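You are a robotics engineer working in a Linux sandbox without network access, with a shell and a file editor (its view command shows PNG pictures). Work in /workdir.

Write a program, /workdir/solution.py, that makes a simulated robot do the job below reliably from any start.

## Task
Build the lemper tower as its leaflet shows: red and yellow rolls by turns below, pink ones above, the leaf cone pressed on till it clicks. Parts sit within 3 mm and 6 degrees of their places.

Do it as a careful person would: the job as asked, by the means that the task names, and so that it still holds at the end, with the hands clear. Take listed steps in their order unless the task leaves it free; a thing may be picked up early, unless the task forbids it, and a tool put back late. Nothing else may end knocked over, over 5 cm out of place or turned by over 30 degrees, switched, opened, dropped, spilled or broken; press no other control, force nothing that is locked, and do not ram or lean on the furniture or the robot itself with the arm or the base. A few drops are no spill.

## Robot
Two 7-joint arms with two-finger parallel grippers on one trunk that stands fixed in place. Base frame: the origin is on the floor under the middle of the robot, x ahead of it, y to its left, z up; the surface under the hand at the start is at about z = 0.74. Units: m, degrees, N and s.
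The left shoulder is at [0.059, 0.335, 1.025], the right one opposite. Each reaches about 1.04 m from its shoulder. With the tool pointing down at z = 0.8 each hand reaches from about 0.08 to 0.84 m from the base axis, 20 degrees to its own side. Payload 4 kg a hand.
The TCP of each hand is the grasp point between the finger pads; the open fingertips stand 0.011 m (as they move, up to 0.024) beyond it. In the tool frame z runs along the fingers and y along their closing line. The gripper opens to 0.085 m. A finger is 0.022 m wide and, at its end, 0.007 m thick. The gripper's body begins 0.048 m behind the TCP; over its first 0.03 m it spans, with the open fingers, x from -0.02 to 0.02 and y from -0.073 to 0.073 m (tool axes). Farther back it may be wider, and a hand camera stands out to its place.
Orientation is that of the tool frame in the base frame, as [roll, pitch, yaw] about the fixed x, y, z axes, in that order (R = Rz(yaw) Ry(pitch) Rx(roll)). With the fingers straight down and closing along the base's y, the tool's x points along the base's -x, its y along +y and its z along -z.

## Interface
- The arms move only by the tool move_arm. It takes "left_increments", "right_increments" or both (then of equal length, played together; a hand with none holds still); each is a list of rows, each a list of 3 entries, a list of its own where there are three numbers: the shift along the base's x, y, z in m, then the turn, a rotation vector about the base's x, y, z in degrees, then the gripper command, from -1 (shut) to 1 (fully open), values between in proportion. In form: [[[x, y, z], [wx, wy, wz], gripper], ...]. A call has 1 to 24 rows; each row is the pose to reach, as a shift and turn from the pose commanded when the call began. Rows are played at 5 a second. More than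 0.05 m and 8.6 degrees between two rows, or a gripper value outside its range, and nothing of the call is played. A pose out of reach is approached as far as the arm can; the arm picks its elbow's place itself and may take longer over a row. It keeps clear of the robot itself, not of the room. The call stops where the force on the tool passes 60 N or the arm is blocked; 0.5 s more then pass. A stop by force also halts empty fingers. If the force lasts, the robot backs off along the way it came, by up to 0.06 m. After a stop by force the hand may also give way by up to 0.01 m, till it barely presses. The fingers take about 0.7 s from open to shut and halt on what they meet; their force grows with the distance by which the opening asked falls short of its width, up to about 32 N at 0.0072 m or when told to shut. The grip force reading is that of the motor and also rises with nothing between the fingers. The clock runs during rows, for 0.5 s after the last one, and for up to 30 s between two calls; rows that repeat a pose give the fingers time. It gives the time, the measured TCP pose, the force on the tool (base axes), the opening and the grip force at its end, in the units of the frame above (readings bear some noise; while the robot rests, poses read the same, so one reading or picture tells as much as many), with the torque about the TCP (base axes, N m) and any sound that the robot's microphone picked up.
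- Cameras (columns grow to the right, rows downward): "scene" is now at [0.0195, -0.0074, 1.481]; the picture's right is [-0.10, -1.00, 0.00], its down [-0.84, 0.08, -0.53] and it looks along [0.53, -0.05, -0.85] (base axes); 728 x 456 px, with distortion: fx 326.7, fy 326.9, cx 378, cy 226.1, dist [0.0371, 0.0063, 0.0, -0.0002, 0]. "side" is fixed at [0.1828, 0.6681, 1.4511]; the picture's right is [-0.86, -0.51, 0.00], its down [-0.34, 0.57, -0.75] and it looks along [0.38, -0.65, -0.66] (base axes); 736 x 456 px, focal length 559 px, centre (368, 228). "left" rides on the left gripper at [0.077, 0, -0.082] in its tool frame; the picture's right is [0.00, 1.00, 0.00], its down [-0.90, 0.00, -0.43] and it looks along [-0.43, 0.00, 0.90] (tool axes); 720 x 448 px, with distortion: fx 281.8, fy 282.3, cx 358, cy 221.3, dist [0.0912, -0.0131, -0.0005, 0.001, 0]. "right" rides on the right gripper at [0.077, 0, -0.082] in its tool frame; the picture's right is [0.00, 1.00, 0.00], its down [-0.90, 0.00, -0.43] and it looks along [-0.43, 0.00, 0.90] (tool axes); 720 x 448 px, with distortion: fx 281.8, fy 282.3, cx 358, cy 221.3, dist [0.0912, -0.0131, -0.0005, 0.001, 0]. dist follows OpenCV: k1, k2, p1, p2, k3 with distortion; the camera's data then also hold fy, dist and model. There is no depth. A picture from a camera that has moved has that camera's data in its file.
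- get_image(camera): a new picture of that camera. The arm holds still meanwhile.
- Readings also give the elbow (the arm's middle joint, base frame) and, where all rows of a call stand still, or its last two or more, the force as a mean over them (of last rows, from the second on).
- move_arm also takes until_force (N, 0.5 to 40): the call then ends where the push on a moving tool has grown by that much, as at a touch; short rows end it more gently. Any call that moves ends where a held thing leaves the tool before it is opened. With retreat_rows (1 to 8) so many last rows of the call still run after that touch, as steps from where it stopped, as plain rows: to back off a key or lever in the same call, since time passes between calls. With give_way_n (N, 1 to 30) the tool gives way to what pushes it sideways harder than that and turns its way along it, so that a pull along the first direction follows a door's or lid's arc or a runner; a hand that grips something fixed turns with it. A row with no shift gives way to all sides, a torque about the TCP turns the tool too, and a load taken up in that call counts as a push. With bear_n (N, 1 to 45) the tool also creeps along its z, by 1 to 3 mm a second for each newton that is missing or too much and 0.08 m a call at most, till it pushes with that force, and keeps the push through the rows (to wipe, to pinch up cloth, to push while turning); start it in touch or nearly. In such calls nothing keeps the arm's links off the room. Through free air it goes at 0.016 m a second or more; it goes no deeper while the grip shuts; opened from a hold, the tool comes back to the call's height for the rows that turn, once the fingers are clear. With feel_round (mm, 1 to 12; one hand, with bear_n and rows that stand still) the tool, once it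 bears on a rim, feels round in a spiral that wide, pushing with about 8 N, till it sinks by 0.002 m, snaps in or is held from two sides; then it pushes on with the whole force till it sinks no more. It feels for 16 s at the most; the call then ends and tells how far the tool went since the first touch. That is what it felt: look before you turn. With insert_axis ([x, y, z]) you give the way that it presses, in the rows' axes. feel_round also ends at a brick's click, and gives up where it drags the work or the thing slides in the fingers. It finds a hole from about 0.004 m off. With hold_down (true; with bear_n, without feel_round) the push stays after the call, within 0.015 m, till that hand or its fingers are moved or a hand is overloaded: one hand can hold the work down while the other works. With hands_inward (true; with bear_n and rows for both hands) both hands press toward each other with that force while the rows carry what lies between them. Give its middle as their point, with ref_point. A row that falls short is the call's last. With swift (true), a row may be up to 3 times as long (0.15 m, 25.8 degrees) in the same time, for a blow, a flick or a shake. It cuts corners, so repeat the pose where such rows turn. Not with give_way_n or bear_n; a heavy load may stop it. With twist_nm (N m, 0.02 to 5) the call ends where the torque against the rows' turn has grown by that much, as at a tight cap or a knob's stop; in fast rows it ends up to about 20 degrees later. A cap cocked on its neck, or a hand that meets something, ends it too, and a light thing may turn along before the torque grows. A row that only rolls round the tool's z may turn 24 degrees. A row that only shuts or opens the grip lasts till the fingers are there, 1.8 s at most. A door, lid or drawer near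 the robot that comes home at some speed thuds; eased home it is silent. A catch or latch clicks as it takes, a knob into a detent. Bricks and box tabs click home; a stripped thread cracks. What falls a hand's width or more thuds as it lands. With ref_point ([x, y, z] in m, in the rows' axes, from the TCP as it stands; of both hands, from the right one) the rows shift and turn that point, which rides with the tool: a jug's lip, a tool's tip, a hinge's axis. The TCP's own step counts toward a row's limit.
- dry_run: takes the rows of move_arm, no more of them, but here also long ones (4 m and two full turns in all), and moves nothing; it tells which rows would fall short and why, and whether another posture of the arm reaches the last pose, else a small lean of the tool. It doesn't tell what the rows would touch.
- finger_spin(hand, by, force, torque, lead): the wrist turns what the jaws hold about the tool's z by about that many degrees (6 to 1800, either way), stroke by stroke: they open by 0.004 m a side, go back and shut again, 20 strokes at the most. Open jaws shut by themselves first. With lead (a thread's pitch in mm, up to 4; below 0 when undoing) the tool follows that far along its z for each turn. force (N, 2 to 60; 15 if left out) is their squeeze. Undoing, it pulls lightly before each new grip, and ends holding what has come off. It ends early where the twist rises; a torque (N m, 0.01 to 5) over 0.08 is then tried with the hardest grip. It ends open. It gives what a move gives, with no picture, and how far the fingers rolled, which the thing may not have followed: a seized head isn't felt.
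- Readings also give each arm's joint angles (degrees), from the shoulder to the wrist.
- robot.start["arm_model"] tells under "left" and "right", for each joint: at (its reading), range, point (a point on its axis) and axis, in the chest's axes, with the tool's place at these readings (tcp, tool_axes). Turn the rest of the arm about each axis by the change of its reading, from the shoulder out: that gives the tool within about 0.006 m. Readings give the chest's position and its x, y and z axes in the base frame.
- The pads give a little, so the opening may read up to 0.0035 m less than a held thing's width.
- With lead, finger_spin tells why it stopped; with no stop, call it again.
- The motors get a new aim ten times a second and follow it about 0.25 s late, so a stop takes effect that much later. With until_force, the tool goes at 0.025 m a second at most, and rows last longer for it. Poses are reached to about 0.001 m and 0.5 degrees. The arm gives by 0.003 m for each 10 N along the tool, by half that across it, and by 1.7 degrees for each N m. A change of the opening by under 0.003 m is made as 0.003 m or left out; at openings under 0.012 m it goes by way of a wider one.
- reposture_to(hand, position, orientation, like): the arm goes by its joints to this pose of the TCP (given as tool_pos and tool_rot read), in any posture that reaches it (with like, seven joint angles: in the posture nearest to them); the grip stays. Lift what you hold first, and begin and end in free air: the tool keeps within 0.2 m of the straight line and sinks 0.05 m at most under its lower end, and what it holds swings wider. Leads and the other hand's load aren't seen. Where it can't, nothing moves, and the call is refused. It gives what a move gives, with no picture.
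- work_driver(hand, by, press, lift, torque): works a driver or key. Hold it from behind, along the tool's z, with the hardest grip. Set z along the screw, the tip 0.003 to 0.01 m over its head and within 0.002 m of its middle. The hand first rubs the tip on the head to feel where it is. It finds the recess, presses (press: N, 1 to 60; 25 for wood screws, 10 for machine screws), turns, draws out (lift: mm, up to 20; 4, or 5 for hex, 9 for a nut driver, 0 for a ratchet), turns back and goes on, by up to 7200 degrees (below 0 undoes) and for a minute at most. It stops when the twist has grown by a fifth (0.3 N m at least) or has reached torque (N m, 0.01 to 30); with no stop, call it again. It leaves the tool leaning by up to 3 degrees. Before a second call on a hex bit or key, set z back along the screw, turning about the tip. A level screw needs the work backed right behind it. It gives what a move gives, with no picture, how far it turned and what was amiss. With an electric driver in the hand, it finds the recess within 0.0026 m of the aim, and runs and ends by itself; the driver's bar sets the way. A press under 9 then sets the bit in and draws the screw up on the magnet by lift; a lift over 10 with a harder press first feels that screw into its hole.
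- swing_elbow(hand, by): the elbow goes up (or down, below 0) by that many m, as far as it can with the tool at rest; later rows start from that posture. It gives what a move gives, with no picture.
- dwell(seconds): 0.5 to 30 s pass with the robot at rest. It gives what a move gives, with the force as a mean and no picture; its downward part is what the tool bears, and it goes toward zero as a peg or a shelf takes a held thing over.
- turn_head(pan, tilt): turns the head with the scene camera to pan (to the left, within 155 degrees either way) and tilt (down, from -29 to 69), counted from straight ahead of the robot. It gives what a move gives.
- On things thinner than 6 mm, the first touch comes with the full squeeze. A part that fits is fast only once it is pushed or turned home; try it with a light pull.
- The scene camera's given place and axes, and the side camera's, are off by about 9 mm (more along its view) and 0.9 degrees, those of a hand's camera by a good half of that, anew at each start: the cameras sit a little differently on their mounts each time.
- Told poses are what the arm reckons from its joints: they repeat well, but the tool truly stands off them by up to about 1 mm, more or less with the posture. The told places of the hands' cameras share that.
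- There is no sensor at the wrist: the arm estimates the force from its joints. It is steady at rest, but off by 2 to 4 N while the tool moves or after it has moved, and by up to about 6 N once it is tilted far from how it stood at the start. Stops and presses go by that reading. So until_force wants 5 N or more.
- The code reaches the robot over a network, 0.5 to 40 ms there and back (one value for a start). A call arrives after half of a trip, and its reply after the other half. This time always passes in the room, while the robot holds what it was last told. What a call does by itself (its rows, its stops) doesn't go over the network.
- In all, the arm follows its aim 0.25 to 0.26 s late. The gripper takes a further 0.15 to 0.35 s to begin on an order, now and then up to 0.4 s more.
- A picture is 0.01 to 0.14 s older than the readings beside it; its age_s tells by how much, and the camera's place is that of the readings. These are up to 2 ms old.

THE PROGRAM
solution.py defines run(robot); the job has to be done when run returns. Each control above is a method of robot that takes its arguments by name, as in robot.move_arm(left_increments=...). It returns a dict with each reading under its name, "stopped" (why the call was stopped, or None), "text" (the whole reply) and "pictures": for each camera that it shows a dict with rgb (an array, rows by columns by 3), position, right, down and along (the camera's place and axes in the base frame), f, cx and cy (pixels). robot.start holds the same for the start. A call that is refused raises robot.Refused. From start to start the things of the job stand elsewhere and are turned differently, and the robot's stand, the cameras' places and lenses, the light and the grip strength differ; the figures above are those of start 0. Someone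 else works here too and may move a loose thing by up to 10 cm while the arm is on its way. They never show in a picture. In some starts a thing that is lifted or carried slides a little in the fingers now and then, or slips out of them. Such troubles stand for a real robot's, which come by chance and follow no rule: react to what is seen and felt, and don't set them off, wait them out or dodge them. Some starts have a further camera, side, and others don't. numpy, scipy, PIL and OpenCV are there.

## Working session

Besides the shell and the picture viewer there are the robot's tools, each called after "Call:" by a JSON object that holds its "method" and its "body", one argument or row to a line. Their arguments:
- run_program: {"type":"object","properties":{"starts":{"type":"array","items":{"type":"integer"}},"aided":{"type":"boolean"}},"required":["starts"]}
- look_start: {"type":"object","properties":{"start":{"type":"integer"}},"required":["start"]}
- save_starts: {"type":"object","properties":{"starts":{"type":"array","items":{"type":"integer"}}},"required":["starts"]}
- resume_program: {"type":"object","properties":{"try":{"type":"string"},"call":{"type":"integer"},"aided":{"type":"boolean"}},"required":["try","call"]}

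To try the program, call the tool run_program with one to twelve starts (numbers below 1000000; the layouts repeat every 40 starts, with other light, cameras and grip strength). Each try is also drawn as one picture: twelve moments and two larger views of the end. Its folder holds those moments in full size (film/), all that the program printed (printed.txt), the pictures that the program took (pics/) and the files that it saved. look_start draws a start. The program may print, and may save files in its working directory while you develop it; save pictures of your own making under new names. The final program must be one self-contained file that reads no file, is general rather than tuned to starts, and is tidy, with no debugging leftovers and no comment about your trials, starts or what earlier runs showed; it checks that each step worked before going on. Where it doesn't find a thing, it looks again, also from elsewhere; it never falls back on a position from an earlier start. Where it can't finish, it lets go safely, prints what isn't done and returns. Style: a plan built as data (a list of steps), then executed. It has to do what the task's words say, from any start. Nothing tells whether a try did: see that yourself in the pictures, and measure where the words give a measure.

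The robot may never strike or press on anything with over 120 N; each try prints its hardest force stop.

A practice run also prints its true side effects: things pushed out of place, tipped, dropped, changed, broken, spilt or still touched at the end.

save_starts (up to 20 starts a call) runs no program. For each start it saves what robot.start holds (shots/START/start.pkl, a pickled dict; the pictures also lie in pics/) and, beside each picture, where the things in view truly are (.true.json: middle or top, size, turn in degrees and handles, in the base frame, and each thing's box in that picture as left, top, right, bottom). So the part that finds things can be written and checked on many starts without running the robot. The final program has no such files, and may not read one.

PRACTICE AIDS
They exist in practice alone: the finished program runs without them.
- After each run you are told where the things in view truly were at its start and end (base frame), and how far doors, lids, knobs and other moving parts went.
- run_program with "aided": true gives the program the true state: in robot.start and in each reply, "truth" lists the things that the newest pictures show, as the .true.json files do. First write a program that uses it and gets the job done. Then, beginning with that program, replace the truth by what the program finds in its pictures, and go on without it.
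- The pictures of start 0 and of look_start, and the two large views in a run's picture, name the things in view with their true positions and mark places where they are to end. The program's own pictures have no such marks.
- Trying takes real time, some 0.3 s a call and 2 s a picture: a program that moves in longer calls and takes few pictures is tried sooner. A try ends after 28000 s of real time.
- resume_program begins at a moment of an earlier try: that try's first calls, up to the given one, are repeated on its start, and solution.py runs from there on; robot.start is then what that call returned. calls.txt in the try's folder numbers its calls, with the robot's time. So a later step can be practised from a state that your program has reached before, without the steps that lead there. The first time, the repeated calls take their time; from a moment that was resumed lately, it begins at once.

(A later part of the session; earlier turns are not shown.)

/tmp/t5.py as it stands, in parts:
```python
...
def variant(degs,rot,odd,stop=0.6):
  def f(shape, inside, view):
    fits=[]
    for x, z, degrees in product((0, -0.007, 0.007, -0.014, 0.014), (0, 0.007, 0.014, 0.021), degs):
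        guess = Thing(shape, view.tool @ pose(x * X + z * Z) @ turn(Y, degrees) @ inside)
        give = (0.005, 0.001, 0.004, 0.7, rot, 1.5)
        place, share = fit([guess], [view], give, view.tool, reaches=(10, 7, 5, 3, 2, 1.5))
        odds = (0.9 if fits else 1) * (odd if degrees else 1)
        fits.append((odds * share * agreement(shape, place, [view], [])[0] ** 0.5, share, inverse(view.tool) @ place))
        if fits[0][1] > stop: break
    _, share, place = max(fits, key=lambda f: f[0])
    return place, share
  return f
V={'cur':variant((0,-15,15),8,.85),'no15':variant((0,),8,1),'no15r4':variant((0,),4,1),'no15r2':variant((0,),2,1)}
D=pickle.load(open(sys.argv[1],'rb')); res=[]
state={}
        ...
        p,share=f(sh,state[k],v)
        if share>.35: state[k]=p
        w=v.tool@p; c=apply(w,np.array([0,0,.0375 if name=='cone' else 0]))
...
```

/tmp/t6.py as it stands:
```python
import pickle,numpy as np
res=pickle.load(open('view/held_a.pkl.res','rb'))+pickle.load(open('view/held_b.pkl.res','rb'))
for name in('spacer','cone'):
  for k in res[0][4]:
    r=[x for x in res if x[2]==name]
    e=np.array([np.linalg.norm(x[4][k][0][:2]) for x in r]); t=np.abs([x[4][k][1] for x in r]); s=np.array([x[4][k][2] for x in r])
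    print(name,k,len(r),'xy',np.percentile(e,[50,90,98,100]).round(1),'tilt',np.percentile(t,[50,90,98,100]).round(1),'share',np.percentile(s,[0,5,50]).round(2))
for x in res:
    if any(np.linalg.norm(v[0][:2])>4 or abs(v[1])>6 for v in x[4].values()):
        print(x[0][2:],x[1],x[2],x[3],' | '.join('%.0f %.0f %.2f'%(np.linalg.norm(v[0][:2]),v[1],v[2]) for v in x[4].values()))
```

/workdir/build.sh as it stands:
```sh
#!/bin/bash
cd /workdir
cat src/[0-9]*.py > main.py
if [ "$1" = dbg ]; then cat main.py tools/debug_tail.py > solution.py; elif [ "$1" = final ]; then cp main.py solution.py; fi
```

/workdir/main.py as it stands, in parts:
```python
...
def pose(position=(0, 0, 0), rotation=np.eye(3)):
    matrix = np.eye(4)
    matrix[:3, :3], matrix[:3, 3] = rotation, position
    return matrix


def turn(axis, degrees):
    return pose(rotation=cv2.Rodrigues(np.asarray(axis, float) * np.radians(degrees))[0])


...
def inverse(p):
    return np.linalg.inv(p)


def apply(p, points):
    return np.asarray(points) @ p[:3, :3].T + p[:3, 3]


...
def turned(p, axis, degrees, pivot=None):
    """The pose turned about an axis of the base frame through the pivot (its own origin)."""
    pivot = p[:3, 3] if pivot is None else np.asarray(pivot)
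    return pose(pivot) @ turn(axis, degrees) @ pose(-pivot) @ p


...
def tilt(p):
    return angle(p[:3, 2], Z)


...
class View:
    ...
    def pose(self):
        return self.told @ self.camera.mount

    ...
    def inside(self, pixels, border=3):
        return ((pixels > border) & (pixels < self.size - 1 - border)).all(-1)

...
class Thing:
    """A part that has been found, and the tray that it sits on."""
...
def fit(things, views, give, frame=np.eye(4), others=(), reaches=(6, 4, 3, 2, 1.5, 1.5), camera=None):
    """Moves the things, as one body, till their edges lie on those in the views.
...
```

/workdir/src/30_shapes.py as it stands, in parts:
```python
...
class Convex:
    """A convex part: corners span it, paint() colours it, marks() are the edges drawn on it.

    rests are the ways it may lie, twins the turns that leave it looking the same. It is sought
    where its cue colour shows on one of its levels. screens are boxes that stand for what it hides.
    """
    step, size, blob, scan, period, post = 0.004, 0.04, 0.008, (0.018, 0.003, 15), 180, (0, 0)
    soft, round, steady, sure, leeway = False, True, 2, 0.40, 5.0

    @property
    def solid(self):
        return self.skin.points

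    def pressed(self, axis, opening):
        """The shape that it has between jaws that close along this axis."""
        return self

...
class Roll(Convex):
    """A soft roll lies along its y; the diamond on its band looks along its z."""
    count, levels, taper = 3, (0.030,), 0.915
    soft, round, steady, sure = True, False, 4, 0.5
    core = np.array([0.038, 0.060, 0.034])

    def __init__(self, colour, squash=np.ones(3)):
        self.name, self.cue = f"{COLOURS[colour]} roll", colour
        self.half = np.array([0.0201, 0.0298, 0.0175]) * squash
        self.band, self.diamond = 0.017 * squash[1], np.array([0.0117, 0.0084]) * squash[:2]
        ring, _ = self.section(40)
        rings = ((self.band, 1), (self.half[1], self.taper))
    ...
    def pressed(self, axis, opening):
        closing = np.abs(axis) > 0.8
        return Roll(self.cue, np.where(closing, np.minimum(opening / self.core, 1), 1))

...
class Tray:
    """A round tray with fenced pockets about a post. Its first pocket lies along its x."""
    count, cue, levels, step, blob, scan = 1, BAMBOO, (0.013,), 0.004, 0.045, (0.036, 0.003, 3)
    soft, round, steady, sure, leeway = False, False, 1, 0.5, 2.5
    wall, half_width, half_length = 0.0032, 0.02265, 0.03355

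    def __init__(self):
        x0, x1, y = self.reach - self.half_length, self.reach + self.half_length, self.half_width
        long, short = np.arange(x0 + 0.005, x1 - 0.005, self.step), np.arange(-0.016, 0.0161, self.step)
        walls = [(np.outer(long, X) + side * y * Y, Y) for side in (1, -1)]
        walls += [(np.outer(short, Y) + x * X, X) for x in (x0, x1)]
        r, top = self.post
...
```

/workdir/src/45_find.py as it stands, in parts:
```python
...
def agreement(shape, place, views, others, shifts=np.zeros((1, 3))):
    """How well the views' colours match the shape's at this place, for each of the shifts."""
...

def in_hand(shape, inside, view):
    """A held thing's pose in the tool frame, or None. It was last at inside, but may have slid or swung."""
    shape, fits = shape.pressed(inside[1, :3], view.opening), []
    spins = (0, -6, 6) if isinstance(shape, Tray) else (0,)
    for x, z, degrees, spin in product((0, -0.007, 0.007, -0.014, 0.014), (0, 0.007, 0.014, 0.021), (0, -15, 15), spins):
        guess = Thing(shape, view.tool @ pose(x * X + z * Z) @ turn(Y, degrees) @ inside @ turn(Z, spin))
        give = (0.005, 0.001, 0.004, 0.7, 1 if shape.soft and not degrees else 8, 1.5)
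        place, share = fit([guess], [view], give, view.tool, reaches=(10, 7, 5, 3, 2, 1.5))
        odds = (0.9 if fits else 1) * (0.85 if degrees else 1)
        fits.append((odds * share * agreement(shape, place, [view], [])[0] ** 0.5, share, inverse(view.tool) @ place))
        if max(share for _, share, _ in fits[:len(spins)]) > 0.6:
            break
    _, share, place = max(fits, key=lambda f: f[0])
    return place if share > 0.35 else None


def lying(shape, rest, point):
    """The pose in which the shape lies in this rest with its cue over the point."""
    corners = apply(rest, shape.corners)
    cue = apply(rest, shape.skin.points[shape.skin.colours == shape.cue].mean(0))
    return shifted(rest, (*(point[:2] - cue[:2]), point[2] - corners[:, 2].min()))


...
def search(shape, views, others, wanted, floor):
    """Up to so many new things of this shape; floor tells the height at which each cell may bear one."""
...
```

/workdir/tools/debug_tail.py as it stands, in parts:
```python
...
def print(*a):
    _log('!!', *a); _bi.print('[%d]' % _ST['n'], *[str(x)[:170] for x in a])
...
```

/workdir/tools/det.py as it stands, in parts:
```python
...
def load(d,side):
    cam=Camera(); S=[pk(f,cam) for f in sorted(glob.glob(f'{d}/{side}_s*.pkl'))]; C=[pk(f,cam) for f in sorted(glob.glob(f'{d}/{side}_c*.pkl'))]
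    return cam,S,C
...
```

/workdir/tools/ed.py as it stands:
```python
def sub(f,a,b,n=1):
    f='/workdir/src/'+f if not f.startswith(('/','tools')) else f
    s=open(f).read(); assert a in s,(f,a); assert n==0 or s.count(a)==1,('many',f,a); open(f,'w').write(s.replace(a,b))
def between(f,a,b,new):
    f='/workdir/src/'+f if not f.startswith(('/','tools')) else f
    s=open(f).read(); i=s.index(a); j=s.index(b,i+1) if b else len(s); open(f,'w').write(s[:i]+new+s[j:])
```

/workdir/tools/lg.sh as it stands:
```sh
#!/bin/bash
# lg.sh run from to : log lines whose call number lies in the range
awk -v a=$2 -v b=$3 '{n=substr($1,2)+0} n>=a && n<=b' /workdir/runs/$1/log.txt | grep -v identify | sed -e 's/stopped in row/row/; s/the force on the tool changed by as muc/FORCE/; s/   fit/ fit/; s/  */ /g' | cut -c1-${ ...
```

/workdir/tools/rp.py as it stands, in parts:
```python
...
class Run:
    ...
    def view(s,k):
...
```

```bash
cd /workdir && cat > /tmp/t7.py <<'E'
import sys; sys.path[:0]=['/workdir/tools']
from rp import *
for fn in ('view/held_a.pkl','view/held_b.pkl'):
    D=pickle.load(open(fn,'rb'))
    for d,n,name,first,v,ins,t in D:
        if first: nom=ins; e0=None
        w=v.tool@nom; c=apply(w,np.array([0,0,.0375 if name=='cone' else 0]))
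        e=(t['centre']-c)@v.tool[:3,:3]*1000; dt=t['tilt']-tilt(w)
        if name=='spacer': dt=min(t['tilt'],180-t['tilt'])-min(tilt(w),180-tilt(w))
        if np.linalg.norm(e)>4.5 or abs(dt)>3: print(d[2:],n,name,'F' if first else '',e.round(1),round(dt,1),t['tilt'])
    del D
E
python3 /tmp/t7.py; tools/lg.sh 033_start51 322 372 170 | grep -v "fit#.*tier"; python3 tools/rp.py 033_start51 p87 p88 p89 p90
```

```text
1_start4 98 spacer F [ 1.6 -1.   3.4] 6.2 90
1_start4 100 spacer  [1.7 0.2 3.3] 4.2 175
1_start4 102 spacer  [ 1.3 -0.1  3.1] 3.7 175
2_start6 125 cone  [ 3.5 -0.2 -2.9] 0.8 4
2_start6 127 cone  [ 3.4 -0.5 -3. ] 0.8 4
3_start49 202 cone  [-0.4  1.   0.9] 3.5 104
3_start49 204 cone  [-0.6  0.7  0.9] 3.7 104
3_start49 234 cone  [2.2 0.5 1.1] 3.8 116
3_start49 235 cone  [2.1 0.8 0.9] 4.4 117
3_start49 320 cone  [0.8 0.5 0. ] 3.0 106
3_start50 68 spacer  [-1.3  0.3 -2. ] 3.5 4
3_start50 71 spacer  [-1.8 -0.8 -2. ] 4.9 18
3_start50 73 spacer  [-2.3 -0.  -1.1] 5.0 18
[324 p86] fit#129 cone 1 v1 d[ 0.9 -0.8 -0.6] r[0. 0.1 0.1] share 0.91 
[324 p86] recognise cone (0.5373 -0.3919 0.7484 t1.6 h6.7) merit 0.52 
[326 p86] move {'until_force': 5} [0.5314, -0.3844, 0.7777] F [-0.6, 1.5, 0.5] op 0.0544 0.0 
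[328 p86] set_grip op 0.0404 squeeze 40.8
[329 p86] TRUE leaf cone [0.536, -0.392, 0.816] yaw 92.0 tilt 0
[330 p87] fit#130 cone 1 v1 d[-0.1 -0.7 -3.6] r[ 0.4 0.1 -0.1] share 0.74 
[330 p87] fit#131 cone 1 v1 d[-0. -0.1 -0.4] r[-0.1 -0.1 -0. ] share 0.77 
[330 p87] in_hand SLID cone d[-1.6 0.5 3.3] r[ 0.1 -0.3 0.2] share 0.77
[331 p87] TRUE leaf cone [0.501, -0.191, 0.912] yaw 153.0 tilt 13
[332 p87] TRUE leaf cone [0.461, -0.017, 0.954] yaw -153.0 tilt 2
[333 p88] fit#132 cone 1 v1 d[0.1 0.2 1.7] r[-0.1 0. -0. ] share 0.30 
[333 p88] fit#133 cone 1 v1 d[0. 0. 0.5] r[ 0.3 -0.1 -0. ] share 0.54 
[333 p88] in_hand SLID cone d[-1.6 0.4 -6.4] r[ 0.1 -16.9 0.5] share 0.54
[334 p88] TRUE leaf cone [0.458, -0.022, 0.948] yaw -154.0 tilt 19
[335 p89] fit#135 cone 1 v1 d[ 0.2 -0.2 -2. ] r[ 0.8 -0.3 -0. ] share 0.66 
[336 p89] TRUE leaf cone [0.457, -0.021, 0.929] yaw -154.0 tilt 19
[337 p90] fit#137 cone 1 v1 d[ 0.8 1.3 -0.3] r[ 4.1 -2.2 0. ] share 0.77 
[337 p90] fit#138 cone 1 v1 d[ 0.1 0.1 -0.2] r[ 0.1 -0. -0. ] share 0.82 
[337 p90] in_hand SLID cone d[0.7 0.1 1.4] r[-0. 4.6 0. ] share 0.82
[338 p90] TRUE leaf cone [0.458, -0.019, 0.932] yaw -153.0 tilt 13
[339 p90] TRUE leaf cone [0.461, -0.016, 0.907] yaw -153.0 tilt 5
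[339 p90] move {'until_force': 8} [0.4561, -0.0249, 0.8961] F [-0.1, -1.1, 0.9] op 0.0404 41.5 row 7 (left hand): FORCEh 
[340 p90] TRUE leaf cone [0.462, -0.015, 0.906] yaw -153.0 tilt 1
[340 p90] move {'bear_n': 10, 'insert_axis': [0, 0, -1]} [0.4569, -0.0243, 0.8953] F [-0.4, -0.4, 9.3] op 0.0404 41.7 
[341 p90] move {'bear_n': 14, 'insert_axis': [0, 0, -1]} [0.4569, -0.0244, 0.895] F [-1.0, -0.1, 13.2] op 0.0404 42.0 
[342 p90] move {'bear_n': 18, 'insert_axis': [0, 0, -1]} [0.4568, -0.0244, 0.8939] F [-2.4, 1.2, 17.1] op 0.0404 42.5 heard: snap
[344 p90] set_grip op 0.0540 squeeze 0.0
[346 p90] check OK cone d[ 1.5 0.6 -1.3] misfit 0.74
[354 p93] fit#141 pink roll 1 v3 d[-0.1 0. -0. ] r[-0.1 0.3 0. ] share 0.80 
[354 p93] fit#142 pink roll 1 v3 d[-0.1 0. -0. ] r[0.3 0.1 0.3] share 0.78 
[354 p93] fit#143 pink roll 1 v3 d[ 0.2 -0. -0.4] r[-0.2 -1.1 -0. ] share 0.81 
[354 p93] inspect done
[356 p93] !! The tower is built.
[357 p94] SCORE acer(0 z790 y+29 t0) tier(1 z843 y+0 t0) r2(+0 +0 z778 y+0 t0) y5(-0 +1 z778 y+0 t0) r0(+0 +1 z778 y+0 t0) y1(+1 +0 z778 y+0 t0) r4(-0 +0 z778 y+0 t0) y3(
```

View /workdir/view/a.png

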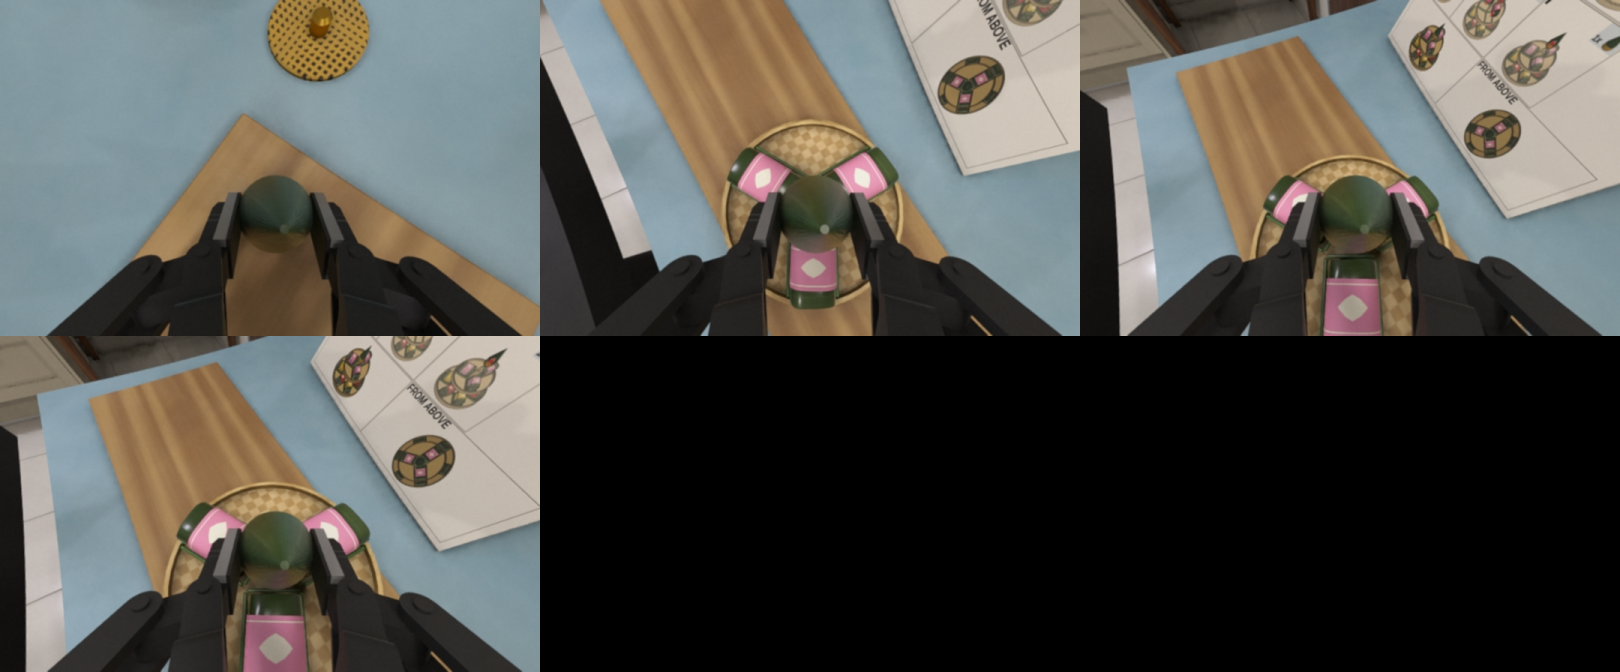

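```bash
cd /workdir && python3 - <<'E'
s=open('/tmp/t5.py').read()
s=s.replace("odds = (0.9 if fits else 1) * (odd if degrees else 1)","odds = (odd if fits else 1)")
s=s.replace("V={'cur':variant((0,-15,15),8,.85),'no15':variant((0,),8,1),'no15r4':variant((0,),4,1),'no15r2':variant((0,),2,1)}","V={'r3o7':variant((0,),3,.7),'r3o6s5':variant((0,),3,.6,.5),'r2o6':variant((0,),2,.6,.5),'r1.5o6':variant((0,),1.5,.6,.5)}")
s=s.replace("if share>.35: state[k]=p","if share>.25: state[k]=p")
open('/tmp/t5.py','w').write(s)
E
(python3 /tmp/t5.py view/held_a.pkl & python3 /tmp/t5.py view/held_b.pkl; wait); python3 /tmp/t6.py
```

```text
spacer r3o7 78 xy [1.2 2.5 3.4 3.7] tilt [0.6 2.1 3.7 6.7] share [0.44 0.56 0.75]
spacer r3o6s5 78 xy [1.2 2.5 3.4 3.7] tilt [0.6 2.1 3.7 6.7] share [0.44 0.56 0.75]
spacer r2o6 78 xy [1.2 2.6 3.4 3.6] tilt [0.7 2.1 3.9 6.4] share [0.43 0.52 0.76]
spacer r1.5o6 78 xy [1.2 2.6 3.4 3.5] tilt [0.6 2.2 3.9 6.3] share [0.44 0.51 0.75]
cone r3o7 196 xy [1.8 2.9 4.  5. ] tilt [1.5 3.  4.7 5.4] share [0.33 0.43 0.58]
cone r3o6s5 196 xy [1.8 2.8 4.  4.6] tilt [1.5 3.  4.7 5.4] share [0.33 0.43 0.58]
cone r2o6 196 xy [1.8 2.8 3.9 4.5] tilt [1.3 2.3 3.3 5. ] share [0.28 0.37 0.56]
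cone r1.5o6 196 xy [1.8 2.6 4.1 5.1] tilt [1.1 2.  3.1 4.7] share [0.29 0.32 0.54]
1_start4 98 spacer 90 2 -7 0.91 | 2 -7 0.91 | 2 -6 0.91 | 2 -6 0.91
2_start25 140 cone 108 5 1 0.65 | 1 1 0.44 | 4 1 0.72 | 2 0 0.70
2_start38 136 cone 83 4 -1 0.87 | 4 -1 0.87 | 4 -1 0.87 | 4 -1 0.87
2_start6 125 cone 4 4 -2 0.80 | 4 -2 0.80 | 4 -2 0.80 | 4 -1 0.80
2_start6 127 cone 4 5 -3 0.68 | 5 -3 0.68 | 4 -2 0.78 | 3 -1 0.72
3_start48 144 cone 108 4 1 0.63 | 4 1 0.63 | 4 1 0.63 | 5 2 0.64
3_start49 320 cone 106 1 1 0.47 | 1 1 0.47 | 2 -0 0.40 | 4 -3 0.43
3_start49 322 cone 106 2 2 0.62 | 2 2 0.62 | 2 1 0.48 | 5 -3 0.30
3_start55 307 cone 108 4 1 0.87 | 4 1 0.87 | 4 1 0.86 | 4 2 0.88
```

```bash
cd /workdir && rm view/held_?.pkl; grep -h "SLID upper" runs/0[23]*/log.txt | cut -c1-120 | head -20; grep -h "SLID.*roll" runs/03*/log.txt | python3 -c "
import sys,re
for l in sys.stdin:
    m=re.search(r'r\[(.*?)\]',l); r=[float(x) for x in m[1].split()]
    if abs(r[1])>4: print(l.strip())
"; grep -c "in_hand NONE" runs/03*/log.txt | grep -v ":0"
```

```text
[315 p75] in_hand SLID upper tier d[0.8 0.6 4.4] r[-0.1  0.3  5.3] share 0.86
[234 p64] in_hand SLID upper tier d[0.1 1.1 1.3] r[-1.   0.1  4.3] share 0.89
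[218 p60] in_hand SLID upper tier d[0.2 0.8 3.2] r[-0.  -0.2  0.3] share 0.78
[311 p77] in_hand SLID upper tier d[0.3 0.1 0.4] r[ 0.1  0.1 -4.5] share 0.79
[783 p198] in_hand SLID upper tier d[-0.3 -0.1 -0.1] r[ 0.3 -0.2 -4.4] share 0.81
[376 p87] in_hand SLID pink roll d[-3.3  0.   3.9] r[ 0.  -6.  -0.5] share 0.62
[105 p33] in_hand SLID red roll d[ 1.4 -0.   2.3] r[ 0.   6.6 -0. ] share 0.64
```

```bash
cd /workdir && python3 - <<'E'
import sys; sys.path[:0]=['/workdir/tools']
from ed import *
between('45_find.py','def in_hand','def lying','''def in_hand(shape, inside, view):
    """A held thing's pose in the tool frame, or None. It was last at inside, but may have slid or turned.

    A round thing shows little of its lean from there, so it takes more to believe that it has moved.
    """
    shape, fits = shape.pressed(inside[1, :3], view.opening), []
    swings = (0, -15, 15) if shape.soft else (0,)
    spins = (0, -6, 6) if isinstance(shape, Tray) else (0,)
    for x, z, degrees, spin in product(np.multiply((0, -1, 1, -2, 2), 0.007), np.arange(4) * 0.007, swings, spins):
        guess = Thing(shape, view.tool @ pose(x * X + z * Z) @ turn(Y, degrees) @ inside @ turn(Z, spin))
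        give = (0.005, 0.001, 0.004, 0.7, 8 if degrees else shape.sway, 1.5)
        place, share = fit([guess], [view], give, view.tool, reaches=(10, 7, 5, 3, 2, 1.5))
        odds = 1 if not fits else 0.6 if shape.round else 0.75 if degrees else 0.9
        fits.append((odds * share * agreement(shape, place, [view], [])[0] ** 0.5, share, inverse(view.tool) @ place))
        if max(share for _, share, _ in fits[:len(spins)]) > 0.6:
            break
    _, share, place = max(fits, key=lambda f: f[0])
    return place if share > (0.25 if shape.round else 0.35) else None


''')
sub('30_shapes.py','soft, round, steady, sure, leeway = False, True, 2, 0.40, 5.0','soft, round, steady, sure, leeway, sway = False, True, 2, 0.40, 5.0, 2.5')
sub('30_shapes.py','soft, round, steady, sure = True, False, 4, 0.5','soft, round, steady, sure, sway = True, False, 4, 0.5, 1.0')
sub('30_shapes.py','soft, round, steady, sure, leeway = False, False, 1, 0.5, 2.5','soft, round, steady, sure, leeway, sway = False, False, 1, 0.5, 2.5, 8.0')
E
./build.sh dbg; cp -r src src_bak7; cat src/70_place.py
```

```text
# ------------------------------------------------------------------- seeing and getting about

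SURVEY = ((0.42, 0.02, 15), (0.39, 0.30, 22), (0.50, 0.50, 90), (0.62, 0.33, 180), (0.55, 0.30, 270))
SURVEY_Z = 1.05
PARKING = (0.36, 0.68, 1.10)


def level(place):
    """The pose set flat on the board."""
    return pose((*place[:2, 3], BOARD_Z)) @ turn(Z, heading(place[:3, 0]))


class Workplace:
    """The arms, the working one first, and what their cameras have shown of the table and the parts."""

    def __init__(self, robot):
        self.arms = [Arm(robot, "left"), Arm(robot, "right")]
        shapes = (Base(), Tier(), Roll(RED), Roll(YELLOW), Roll(PINK), Cone(), Spacer())
        self.shapes = {shape.name: shape for shape in shapes}
        self.things, self.lost, self.terrain = [], [], None

    def named(self, name):
        return [thing for thing in self.things if thing.shape.name == name]

    def without(self, *things):
        return [thing for thing in self.things if thing not in things]

    def riders(self, tray):
        """The things that sit on the tray, and those that sit on them."""
        return [rider for thing in self.things if thing.on is tray for rider in (thing, *self.riders(thing))]

    def missing(self, shape):
        return shape.count - len(self.named(shape.name))

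    def forget(self, thing):
        gone = [thing, *self.riders(thing)]
        self.things, self.lost = self.without(*gone), self.lost + gone

    def use(self, arm):
        """Makes this the working arm, with the other one out of its way."""
        if arm is not self.arms[0]:
            self.park(self.arms[0])
            self.arms.reverse()

    def park(self, arm):
        parking = arm.upright(PARKING, 150)
        if distance(arm.aim, parking) > 0.02:
            self.travel(arm, parking)

    def travel(self, arm, target):
        """Takes the empty hand to the pose."""
        obstacles = Obstacles(self.terrain, self.things)
        hand = hand_body(*sorted((arm.grip, round(arm.opening, 3))))
        route = obstacles.approach(arm, target, hand)
        if route and route.hub is not None:
            if arm.aim[2, 3] < 1.02 or arm.aim[0, 3] > 0.56:
                ways = (obstacles.route(arm, arm.joints, arm.aim, hub, hand)
                        for hub in sorted(arm.hubs(), key=lambda hub: swing(hub, arm.aim)))
                arm.go(next((way.waypoints for way in ways if way), [raised(backed(arm.aim, 0.04), 1.02)]))
            arm.reposture(route.hub)
            route = obstacles.route(arm, arm.joints, arm.aim, target, hand)
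        if route is None:
            raise Trouble(f"the {arm.side} hand has no way to {np.round(target[:3, 3], 2)}")
        arm.go(route.waypoints)

    def viewpoints(self, arm, point, away):
        """Poses round the point from which the hand's camera can look at it, in the order of their yaws."""
        obstacles, poses = Obstacles(self.terrain, self.things), []
        bearing = heading(point - arm.kinematics.shoulder)
        for k, yaw in enumerate(range(30, 331, 30)):
            for pitch in np.roll((0, 15, -12), k):
                tool = gaze_at(point, bearing + yaw * arm.outward, pitch, away)
                if arm.kinematics.ease(tool) < 4 and obstacles.gap(tool, hand_body(OPEN, OPEN)) > 0.025:
                    poses.append(tool)
                    break
        return poses

    def tour(self, arm, poses):
        """The views from those of the poses that the hand can get to."""
        self.use(arm)
        arm.grip, views = OPEN, []
        rolls = [abs(arm.kinematics.best_posture(tool)[6] - arm.joints[6]) for tool in poses]
        for target in poses[::-1] if rolls[-1:] < rolls[:1] else poses:
            try:
                self.travel(arm, target)
                views.append(arm.look())
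            except Trouble as trouble:
                print(f"A view is left out: {trouble}.")
        return views

    def examine(self, point, away, count, arms=None):
        """Views of the point from so many sides, by the first arm that can take them."""
        choices = [(arm, self.viewpoints(arm, point, away)) for arm in arms or self.arms]
        arm, poses = max(choices, key=lambda choice: min(len(choice[1]), 6))
        picks = np.unique((np.linspace(0, 1, 2 * count + 1)[1::2] * len(poses)).astype(int))
        return self.tour(arm, [poses[k] for k in picks] if poses else [])

    def calibrate(self, arm, views):
        """Learns from the base's fences how the hand's camera sits on its mount; returns the views taken."""
        shape = self.shapes["base"]
        views = sorted(views, key=lambda v: abs(v.on_level(v.centre, BOARD_Z)[0, 1]))
        for _ in range(len(views)):
            for base in search(shape, [views.pop(0)], [], 1, EVEN_FLOOR):
                base.pose = level(base.pose)
                self.things = [base]
                close = self.examine(base.pose[:3, 3] + shape.floor * Z, 0.29, 5, [arm])
                if len(close) < 3:
                    continue
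                base.pose, _ = fit([base], close, (0.02, 0.02, 0.001, 0.3, 0.3, 5),
                                   reaches=(14, 11, 8, 6, 4, 3, 2, 2, 1.5, 1.5), camera=arm.camera)
                if min(fit([base], [v], (0.001,) * 3 + (0.2,) * 3, reaches=(2,))[1] for v in close) > 0.55:
                    arm.calibrated = True
                    return close
                arm.camera.mount = np.eye(4)
                views.insert(0, close[-1])
        raise Trouble(f"the {arm.side} hand's camera has not found the base")

    def survey(self):
        """Looks the whole table over with both hands."""
        views = []
        self.park(self.arms[1])
        for arm in list(self.arms):
            own = self.tour(arm, [arm.upright((x, y, SURVEY_Z), yaw) for x, y, yaw in SURVEY])
            views += own
            if not arm.calibrated:
                self.terrain = Terrain(views)
                views += self.calibrate(arm, own)
        self.terrain = Terrain(views)
        self.review(views, self.shapes.values())
        self.terrain.measure(views, self.things)

    def floor(self):
        """The height at which a part may lie in each cell of the grid."""
        floor = np.where(self.terrain.area, self.terrain.support, np.nan)
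        for tray in self.named("base") + self.named("upper tier"):
            floor[footprints([tray], 0)] = tray.pose[2, 3] + tray.shape.floor + 0.002
        return floor

    def review(self, views, shapes=()):
        """Forgets the loose things that the views show to be gone, and seeks them and these shapes."""
        shapes = set(shapes)
        for thing in [t for t in self.things if views and t.on is None and not self.riders(t)]:
            others = self.without(thing)
            shown, worth = best_views(thing.shape, thing.pose, views, others, 3)
            if worth > 0.6 and agreement(thing.shape, thing.pose, shown, others)[0] < 0.42:
                self.forget(thing)
                shapes.add(thing.shape)
        for shape in self.shapes.values():
            if shape in shapes and self.missing(shape) and views:
                self.things += [Thing(shape, self.terrain.rested(shape, thing.pose))
                                for thing in search(shape, views, self.things, self.missing(shape), self.floor())]
        self.lost = [thing for thing in self.lost if self.missing(thing.shape)]

    def seek(self, shape, guesses):
        """Looks for a missing part: round the place where it was, at the guessed poses, and then everywhere."""
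        missing = self.missing(shape)
        for lost in [thing for thing in self.lost if thing.shape is shape][:1]:
            self.lost.remove(lost)
            views = self.examine(np.r_[lost.middle[:2], 0.79], 0.32, 3)
            self.review(views, [shape, *(thing.shape for thing in self.lost)])
            if guesses and self.missing(shape) >= missing:
                place, merit = max((refine(shape, guess, views, self.things) for guess in guesses), key=lambda f: f[1])
                self.things += [Thing(shape, place)] * (merit > shape.sure)
        if self.missing(shape) >= missing > 0:
            self.survey()
        if self.missing(shape) >= missing > 0:
            raise Trouble(f"the {shape.name} is not to be seen")

    def carry_along(self, tray, place):
        """Gives a tray a new pose, and with it all that sits on it."""
        change = place @ inverse(tray.pose)
        for thing in (tray, *self.riders(tray)):
            thing.pose = change @ thing.pose

    def follow_tray(self, tray, views, least=0.45):
        """Brings the tower's pose up to date from one of its trays; false if that is not seen where it was."""
        base = tray.on or tray
        self.carry_along(base, level(base.pose))
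        rolls = [thing for thing in self.things if thing.on is tray and thing.shape.soft]
        place, share = fit([tray, *rolls], views, (0.004, 0.004, 0.001, 0.3, 0.3, 3), others=self.things)
        if share > 0.45:
            self.carry_along(tray, tray.pose @ turn(Z, heading((inverse(tray.pose) @ place)[:3, 0])))
            self.carry_along(base, place @ inverse(tray.pose) @ base.pose)
        return share > least

    def relocate(self, tray, views):
        """Like follow_tray, for a tower that has been pushed aside; it is first sought by its colours."""
        base, rolls = tray.on or tray, [thing for thing in self.riders(tray) if thing.shape.soft]
        nudges, best = square_grid(0.018, 0.003), (0, np.eye(4))
        for shift, yaw in product(square_grid(0.108, 0.036), (0, -6, 6, -12, 12)):
            change = shifted(turned(base.pose, Z, yaw), shift) @ inverse(base.pose)
            moved = [Thing(thing.shape, change @ thing.pose) for thing in (tray, *rolls)]
            scores = sum(agreement(thing.shape, thing.pose, views[:2], [], nudges) for thing in moved)
            best = max(best, (scores.max(), shifted(change, nudges[np.argmax(scores)])), key=lambda b: b[0])
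        before = base.pose
        self.carry_along(base, best[1] @ before)
        if self.follow_tray(tray, views):
            return True
        self.carry_along(base, before)
        return False
```

Call:
{"method": "run_program", "body": {
  "starts": [49,55,0,2,17,18,19,20],
  "aided": true
}}

```text
start 49: the program ran to its end; ended at 897 s after 511 calls; force stops 0; side effects: lt roll1 broken; picture: runs/034_start49/film.png
truly, at the start (base frame, m): tower base middle [0.567, -0.003, 0.816], turned -93.0 degrees; bamboo spacer middle [0.704, -0.404, 0.752], turned -93.0 degrees; upper tier middle [0.685, -0.242, 0.772], turned 82.0 degrees; red party roll middle [0.495, 0.187, 0.766], turned -90.0 degrees; yellow party roll middle [0.5, 0.272, 0.766], turned -97.0 degrees; red party roll middle [0.588, 0.352, 0.766], turned -91.0 degrees; yellow party roll middle [0.671, 0.347, 0.766], turned -90.0 degrees; red party roll middle [0.666, 0.262, 0.766], turned -97.0 degrees; yellow party roll middle [0.578, 0.182, 0.766], turned -91.0 degrees; pink party roll middle [0.507, 0.42, 0.766], turned -16.0 degrees; pink party roll middle [0.581, 0.29, 0.766], turned 90.0 degrees; pink party roll middle [0.661, 0.177, 0.766], turned -91.0 degrees; leaf cone middle [0.551, -0.423, 0.762], turned -98.0 degrees; tower parts board middle [0.567, -0.003, 0.744], turned -93.0 degrees
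truly, at the end (base frame, m): tower base middle [0.567, -0.003, 0.816], turned -93.0 degrees; bamboo spacer middle [0.567, -0.003, 0.79], turned -111.0 degrees; upper tier middle [0.567, -0.003, 0.843], turned -93.0 degrees; red party roll middle [0.607, 0.06, 0.778], turned -34.0 degrees; yellow party roll middle [0.525, -0.066, 0.778], turned 147.0 degrees; red party roll middle [0.6, -0.07, 0.778], turned -153.0 degrees; yellow party roll middle [0.533, 0.065, 0.778], turned 26.0 degrees; red party roll middle [0.492, 0.001, 0.778], turned 86.0 degrees; yellow party roll middle [0.642, -0.008, 0.778], turned -94.0 degrees; pink party roll middle [0.617, -0.007, 0.843], turned -93.0 degrees; pink party roll middle [0.544, 0.041, 0.843], turned 26.0 degrees; pink party roll middle [0.539, -0.046, 0.843], turned 147.0 degrees; leaf cone middle [0.567, -0.003, 0.905], turned -168.0 degrees
[198] Trouble: the fingers did not get hold of the yellow roll.
[253] Trouble: the yellow roll has slipped out of the fingers.
[462] Trouble: the right arm was stopped: stopped in row 12 (right hand): the held thing left the tool; the commanded pose is now the measured one.
[510] The tower is built.
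pics 109 real 951s

start 55: the program ran to its end; ended at 1187 s after 651 calls; force stops 0; side effects: lt roll7 broken; picture: runs/034_start55/film.png
truly, at the start (base frame, m): tower base middle [0.52, 0.109, 0.816], turned -90.0 degrees; bamboo spacer middle [0.455, -0.301, 0.778], turned 56.0 degrees; upper tier middle [0.416, -0.137, 0.773], turned 12.0 degrees; red party roll middle [0.355, 0.27, 0.759], turned 33.0 degrees; yellow party roll middle [0.335, 0.37, 0.757], turned 1.0 degrees; red party roll middle [0.503, 0.519, 0.766], turned 2.0 degrees; yellow party roll middle [0.635, 0.525, 0.766], turned 45.0 degrees; red party roll middle [0.585, 0.448, 0.766], turned -75.0 degrees; yellow party roll middle [0.521, 0.294, 0.766], turned -88.0 degrees; pink party roll middle [0.439, 0.464, 0.766], turned -87.0 degrees; pink party roll middle [0.521, 0.379, 0.766], turned -94.0 degrees; pink party roll middle [0.615, 0.308, 0.766], turned 177.0 degrees; leaf cone middle [0.62, -0.383, 0.753], turned 159.0 degrees; tower parts board middle [0.52, 0.109, 0.744], turned -90.0 degrees
truly, at the end (base frame, m): tower base middle [0.52, 0.109, 0.816], turned -90.0 degrees; bamboo spacer middle [0.521, 0.109, 0.79], turned -126.0 degrees; upper tier middle [0.52, 0.108, 0.843], turned 149.0 degrees; red party roll middle [0.559, 0.042, 0.777], turned 30.0 degrees; yellow party roll middle [0.482, 0.045, 0.778], turned 149.0 degrees; red party roll middle [0.558, 0.173, 0.778], turned 150.0 degrees; yellow party roll middle [0.482, 0.175, 0.778], turned -151.0 degrees; red party roll middle [0.445, 0.108, 0.778], turned 88.0 degrees; yellow party roll middle [0.595, 0.109, 0.778], turned -91.0 degrees; pink party roll middle [0.57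, 0.107, 0.843], turned -91.0 degrees; pink party roll middle [0.494, 0.065, 0.843], turned 149.0 degrees; pink party roll middle [0.496, 0.151, 0.843], turned -151.0 degrees; leaf cone middle [0.52, 0.109, 0.905], turned 132.0 degrees
[112] Trouble: the red roll has slid in the fingers.
[208] Trouble: the red roll has slid in the fingers.
[427] Trouble: the left arm was stopped: stopped in row 8 (left hand): the held thing left the tool; the commanded pose is now the measured one.
[500] Trouble: the left arm was stopped: stopped in row 6 (left hand): the held thing left the tool; the commanded pose is now the measured one.
[650] The tower is built.
pics 144 real 1245s

start 0: the program ran to its end; ended at 765 s after 416 calls; force stops 0; side effects: none; picture: runs/034_start0/film.png
truly, at the start (base frame, m): tower base middle [0.472, -0.09, 0.816], turned -92.0 degrees; bamboo spacer middle [0.39, -0.504, 0.778], turned 103.0 degrees; upper tier middle [0.517, -0.326, 0.773], turned 83.0 degrees; red party roll middle [0.395, 0.097, 0.766], turned -89.0 degrees; yellow party roll middle [0.316, 0.194, 0.759], turned -25.0 degrees; red party roll middle [0.502, 0.262, 0.766], turned 44.0 degrees; yellow party roll middle [0.579, 0.323, 0.766], turned 170.0 degrees; red party roll middle [0.563, 0.177, 0.766], turned -96.0 degrees; yellow party roll middle [0.478, 0.095, 0.766], turned -90.0 degrees; pink party roll middle [0.369, 0.274, 0.766], turned 29.0 degrees; pink party roll middle [0.48, 0.179, 0.766], turned -96.0 degrees; pink party roll middle [0.56, 0.092, 0.766], turned -90.0 degrees; leaf cone middle [0.559, -0.486, 0.762], turned -28.0 degrees; tower parts board middle [0.472, -0.09, 0.744], turned -92.0 degrees; tower leaflet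 middle [0.761, 0.063, 0.873], turned -97.0 degrees
truly, at the end (base frame, m): tower base middle [0.472, -0.09, 0.816], turned -92.0 degrees; bamboo spacer middle [0.472, -0.091, 0.79], turned -167.0 degrees; upper tier middle [0.471, -0.09, 0.843], turned 148.0 degrees; red party roll middle [0.511, -0.027, 0.778], turned -32.0 degrees; yellow party roll middle [0.433, -0.154, 0.778], turned 148.0 degrees; red party roll middle [0.507, -0.156, 0.778], turned 28.0 degrees; yellow party roll middle [0.436, -0.024, 0.778], turned -151.0 degrees; red party roll middle [0.398, -0.088, 0.778], turned -92.0 degrees; yellow party roll middle [0.547, -0.093, 0.778], turned -92.0 degrees; pink party roll middle [0.445, -0.133, 0.843], turned 149.0 degrees; pink party roll middle [0.447, -0.046, 0.843], turned 29.0 degrees; pink party roll middle [0.521, -0.092, 0.843], turned -92.0 degrees; leaf cone middle [0.472, -0.09, 0.905], turned 45.0 degrees; sieve disc middle [0.595, -0.635, 0.75], turned -90.0 degrees
[363] Trouble: the right arm was stopped: stopped in row 5 (right hand): the held thing left the tool; the commanded pose is now the measured one.
[415] The tower is built.
pics 112 real 867s

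start 2: the program ran to its end; ended at 701 s after 383 calls; force stops 0; side effects: none; picture: runs/034_start2/film.png
truly, at the start (base frame, m): tower base middle [0.511, -0.064, 0.816], turned -89.0 degrees; bamboo spacer middle [0.4, -0.448, 0.778], turned -129.0 degrees; upper tier middle [0.516, -0.304, 0.773], turned -89.0 degrees; red party roll middle [0.44, 0.121, 0.766], turned -3.0 degrees; yellow party roll middle [0.385, 0.208, 0.766], turned -173.0 degrees; red party roll middle [0.537, 0.336, 0.766], turned -4.0 degrees; yellow party roll middle [0.615, 0.328, 0.766], turned 14.0 degrees; red party roll middle [0.608, 0.201, 0.766], turned -48.0 degrees; yellow party roll middle [0.507, 0.121, 0.766], turned -87.0 degrees; pink party roll middle [0.399, 0.344, 0.766], turned 121.0 degrees; pink party roll middle [0.505, 0.206, 0.766], turned -93.0 degrees; pink party roll middle [0.59, 0.123, 0.766], turned -87.0 degrees; leaf cone middle [0.63, -0.483, 0.762], turned -21.0 degrees; tower leaflet middle [0.817, 0.147, 0.873], turned -103.0 degrees; tower parts board middle [0.511, -0.064, 0.744], turned -89.0 degrees
truly, at the end (base frame, m): tower base middle [0.493, -0.088, 0.816], turned -88.0 degrees; bamboo spacer middle [0.493, -0.087, 0.79], turned -64.0 degrees; upper tier middle [0.493, -0.088, 0.843], turned 152.0 degrees; red party roll middle [0.534, -0.152, 0.778], turned 32.0 degrees; yellow party roll middle [0.458, -0.154, 0.778], turned 152.0 degrees; red party roll middle [0.418, -0.091, 0.778], turned -87.0 degrees; yellow party roll middle [0.453, -0.023, 0.778], turned -148.0 degrees; red party roll middle [0.529, -0.022, 0.778], turned -28.0 degrees; yellow party roll middle [0.568, -0.085, 0.778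], turned -88.0 degrees; pink party roll middle [0.47, -0.132, 0.843], turned -28.0 degrees; pink party roll middle [0.468, -0.046, 0.843], turned -148.0 degrees; pink party roll middle [0.544, -0.086, 0.843], turned -89.0 degrees; leaf cone middle [0.493, -0.088, 0.905], turned 79.0 degrees
[382] The tower is built.
pics 101 real 817s

start 17: the program ran to its end; ended at 779 s after 417 calls; force stops 0; side effects: none; picture: runs/034_start17/film.png
truly, at the start (base frame, m): tower base middle [0.501, 0.006, 0.816], turned -88.0 degrees; bamboo spacer middle [0.49, -0.465, 0.752], turned -179.0 degrees; upper tier middle [0.51, -0.234, 0.773], turned -88.0 degrees; red party roll middle [0.432, 0.17, 0.766], turned -179.0 degrees; yellow party roll middle [0.394, 0.343, 0.766], turned -80.0 degrees; red party roll middle [0.488, 0.361, 0.766], turned -86.0 degrees; yellow party roll middle [0.594, 0.429, 0.766], turned 43.0 degrees; red party roll middle [0.568, 0.325, 0.766], turned -150.0 degrees; yellow party roll middle [0.494, 0.191, 0.766], turned -86.0 degrees; pink party roll middle [0.42, 0.429, 0.766], turned 70.0 degrees; pink party roll middle [0.491, 0.276, 0.766], turned -92.0 degrees; pink party roll middle [0.585, 0.229, 0.766], turned -129.0 degrees; leaf cone middle [0.613, -0.469, 0.753], turned 32.0 degrees; tower parts board middle [0.501, 0.006, 0.744], turned -88.0 degrees; tower leaflet middle [0.835, 0.187, 0.873], turned -96.0 degrees
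truly, at the end (base frame, m): tower base middle [0.501, 0.006, 0.816], turned -88.0 degrees; bamboo spacer middle [0.501, 0.006, 0.79], turned 146.0 degrees; upper tier middle [0.501, 0.006, 0.843], turned 152.0 degrees; red party roll middle [0.541, -0.056, 0.778], turned -149.0 degrees; yellow party roll middle [0.466, -0.06, 0.778], turned 152.0 degrees; red party roll middle [0.425, 0.003, 0.778], turned 92.0 degrees; yellow party roll middle [0.461, 0.071, 0.778], turned -148.0 degrees; red party roll middle [0.537, 0.072, 0.778], turned -28.0 degrees; yellow party roll middle [0.577, 0.009, 0.778], turned -88.0 degrees; pink party roll middle [0.475, 0.048, 0.843], turned 32.0 degrees; pink party roll middle [0.551, 0.008, 0.843], turned 92.0 degrees; pink party roll middle [0.478, -0.038, 0.843], turned 153.0 degrees; leaf cone middle [0.501, 0.006, 0.905], turned 76.0 degrees
[98] Trouble: the fingers met something on their way to the red roll.
[105] Trouble: the fingers met something on their way to the red roll.
[112] Trouble: the fingers met something on their way to the red roll.
[416] The tower is built.
pics 114 real 869s

start 18: the program ran to its end; ended at 1081 s after 646 calls; force stops 0; side effects: lt roll4 broken; picture: runs/034_start18/film.png
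truly, at the start (base frame, m): tower base middle [0.513, 0.068, 0.816], turned -90.0 degrees; bamboo spacer middle [0.433, -0.321, 0.778], turned -11.0 degrees; upper tier middle [0.514, -0.172, 0.773], turned -90.0 degrees; red party roll middle [0.383, 0.234, 0.765], turned 111.0 degrees; yellow party roll middle [0.398, 0.337, 0.766], turned -167.0 degrees; red party roll middle [0.501, 0.473, 0.766], turned -176.0 degrees; yellow party roll middle [0.643, 0.48, 0.765], turned 99.0 degrees; red party roll middle [0.596, 0.338, 0.766], turned -94.0 degrees; yellow party roll middle [0.495, 0.251, 0.766], turned 46.0 degrees; pink party roll middle [0.425, 0.45, 0.766], turned 159.0 degrees; pink party roll middle [0.513, 0.338, 0.766], turned -94.0 degrees; pink party roll middle [0.596, 0.253, 0.766], turned -88.0 degrees; leaf cone middle [0.559, -0.407, 0.753], turned 121.0 degrees; tower parts board middle [0.513, 0.068, 0.744], turned -90.0 degrees
truly, at the end (base frame, m): tower base middle [0.514, 0.068, 0.816], turned -90.0 degrees; bamboo spacer middle [0.514, 0.067, 0.79], turned 72.0 degrees; upper tier middle [0.514, 0.067, 0.843], turned 31.0 degrees; red party roll middle [0.551, 0.133, 0.778], turned 150.0 degrees; yellow party roll middle [0.476, 0.002, 0.778], turned 150.0 degrees; red party roll middle [0.439, 0.067, 0.778], turned 90.0 degrees; yellow party roll middle [0.476, 0.133, 0.778], turned -150.0 degrees; red party roll middle [0.551, 0.003, 0.778], turned -150.0 degrees; yellow party roll middle [0.588, 0.068, 0.778], turned 90.0 degrees; pink party roll middle [0.489, 0.024, 0.843], turned -29.0 degrees; pink party roll middle [0.489, 0.109, 0.843], turned -150.0 degrees; pink party roll middle [0.564, 0.068, 0.843], turned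 -90.0 degrees; leaf cone middle [0.514, 0.068, 0.905], turned -74.0 degrees
[100] Trouble: the fingers did not get hold of the red roll.
[154] Trouble: the fingers did not get hold of the red roll.
[233] Trouble: the fingers did not get hold of the red roll.
[285] Trouble: the fingers did not get hold of the red roll.
[338] Trouble: the fingers did not get hold of the red roll.
[645] The tower is built.
pics 112 real 1110s

start 19: the program ran to its end; ended at 695 s after 365 calls; force stops 0; side effects: none; picture: runs/034_start19/film.png
truly, at the start (base frame, m): tower base middle [0.43, -0.043, 0.816], turned -94.0 degrees; bamboo spacer middle [0.348, -0.453, 0.778], turned -175.0 degrees; upper tier middle [0.415, -0.282, 0.773], turned -94.0 degrees; red party roll middle [0.359, 0.147, 0.766], turned -91.0 degrees; yellow party roll middle [0.332, 0.227, 0.766], turned 74.0 degrees; red party roll middle [0.453, 0.311, 0.766], turned -92.0 degrees; yellow party roll middle [0.563, 0.29, 0.766], turned 31.0 degrees; red party roll middle [0.53, 0.221, 0.766], turned -98.0 degrees; yellow party roll middle [0.442, 0.142, 0.766], turned -92.0 degrees; pink party roll middle [0.351, 0.299, 0.766], turned -32.0 degrees; pink party roll middle [0.447, 0.227, 0.766], turned -98.0 degrees; pink party roll middle [0.514, 0.144, 0.766], turned -1.0 degrees; leaf cone middle [0.512, -0.44, 0.762], turned -28.0 degrees; tower parts board middle [0.43, -0.043, 0.744], turned -94.0 degrees; tower leaflet middle [0.77, 0.036, 0.873], turned -91.0 degrees
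truly, at the end (base frame, m): tower base middle [0.43, -0.043, 0.816], turned -94.0 degrees; bamboo spacer middle [0.43, -0.043, 0.79], turned 69.0 degrees; upper tier middle [0.429, -0.043, 0.843], turned 26.0 degrees; red party roll middle [0.471, 0.02, 0.778], turned -34.0 degrees; yellow party roll middle [0.396, 0.026, 0.778], turned -154.0 degrees; red party roll middle [0.463, -0.109, 0.778], turned 26.0 degrees; yellow party roll middle [0.388, -0.105, 0.778], turned -34.0 degrees; red party roll middle [0.355, -0.038, 0.778], turned 86.0 degrees; yellow party roll middle [0.505, -0.048, 0.778], turned -94.0 degrees; pink party roll middle [0.402, -0.084, 0.843], turned 147.0 degrees; pink party roll middle [0.407, 0.001, 0.843], turned -154.0 degrees; pink party roll middle [0.479, -0.046, 0.843], turned 86.0 degrees; leaf cone middle [0.43, -0.043, 0.905], turned -48.0 degrees; sieve disc middle [0.595, -0.585, 0.75], turned -90.0 degrees; drip pan middle [0.619, -0.735, 0.75], turned -90.0 degrees
[355] A view is left out: the right arm cannot change its posture: it found no way there; nothing moved.
[363] The tower is built.
pics 96 real 845s

start 20: the program ran to its end; ended at 653 s after 353 calls; force stops 0; side effects: none; picture: runs/034_start20/film.png
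truly, at the start (base frame, m): tower base middle [0.549, 0.017, 0.816], turned -89.0 degrees; bamboo spacer middle [0.559, -0.375, 0.778], turned -65.0 degrees; upper tier middle [0.501, -0.226, 0.773], turned 100.0 degrees; red party roll middle [0.462, 0.2, 0.766], turned -86.0 degrees; yellow party roll middle [0.431, 0.299, 0.766], turned -169.0 degrees; red party roll middle [0.541, 0.386, 0.766], turned -15.0 degrees; yellow party roll middle [0.668, 0.416, 0.765], turned 110.0 degrees; red party roll middle [0.639, 0.303, 0.766], turned -40.0 degrees; yellow party roll middle [0.545, 0.202, 0.766], turned -87.0 degrees; pink party roll middle [0.435, 0.417, 0.766], turned 138.0 degrees; pink party roll middle [0.55, 0.276, 0.766], turned 123.0 degrees; pink party roll middle [0.628, 0.204, 0.766], turned -87.0 degrees; leaf cone middle [0.634, -0.386, 0.762], turned -145.0 degrees; tower parts board middle [0.549, 0.017, 0.744], turned -89.0 degrees
truly, at the end (base frame, m): tower base middle [0.549, 0.017, 0.816], turned -89.0 degrees; bamboo spacer middle [0.549, 0.017, 0.79], turned -88.0 degrees; upper tier middle [0.55, 0.017, 0.843], turned 32.0 degrees; red party roll middle [0.585, 0.082, 0.778], turned -29.0 degrees; yellow party roll middle [0.624, 0.019, 0.778], turned -89.0 degrees; red party roll middle [0.589, -0.047, 0.778], turned -149.0 degrees; yellow party roll middle [0.514, -0.049, 0.778], turned -29.0 degrees; red party roll middle [0.475, 0.015, 0.778], turned 92.0 degrees; yellow party roll middle [0.51, 0.082, 0.778], turned 31.0 degrees; pink party roll middle [0.6, 0.018, 0.843], turned 91.0 degrees; pink party roll middle [0.526, -0.027, 0.843], turned -29.0 degrees; pink party roll middle [0.524, 0.058, 0.843], turned -149.0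 degrees; leaf cone middle [0.549, 0.017, 0.905], turned -46.0 degrees
[352] The tower is built.
pics 98 real 775s
```

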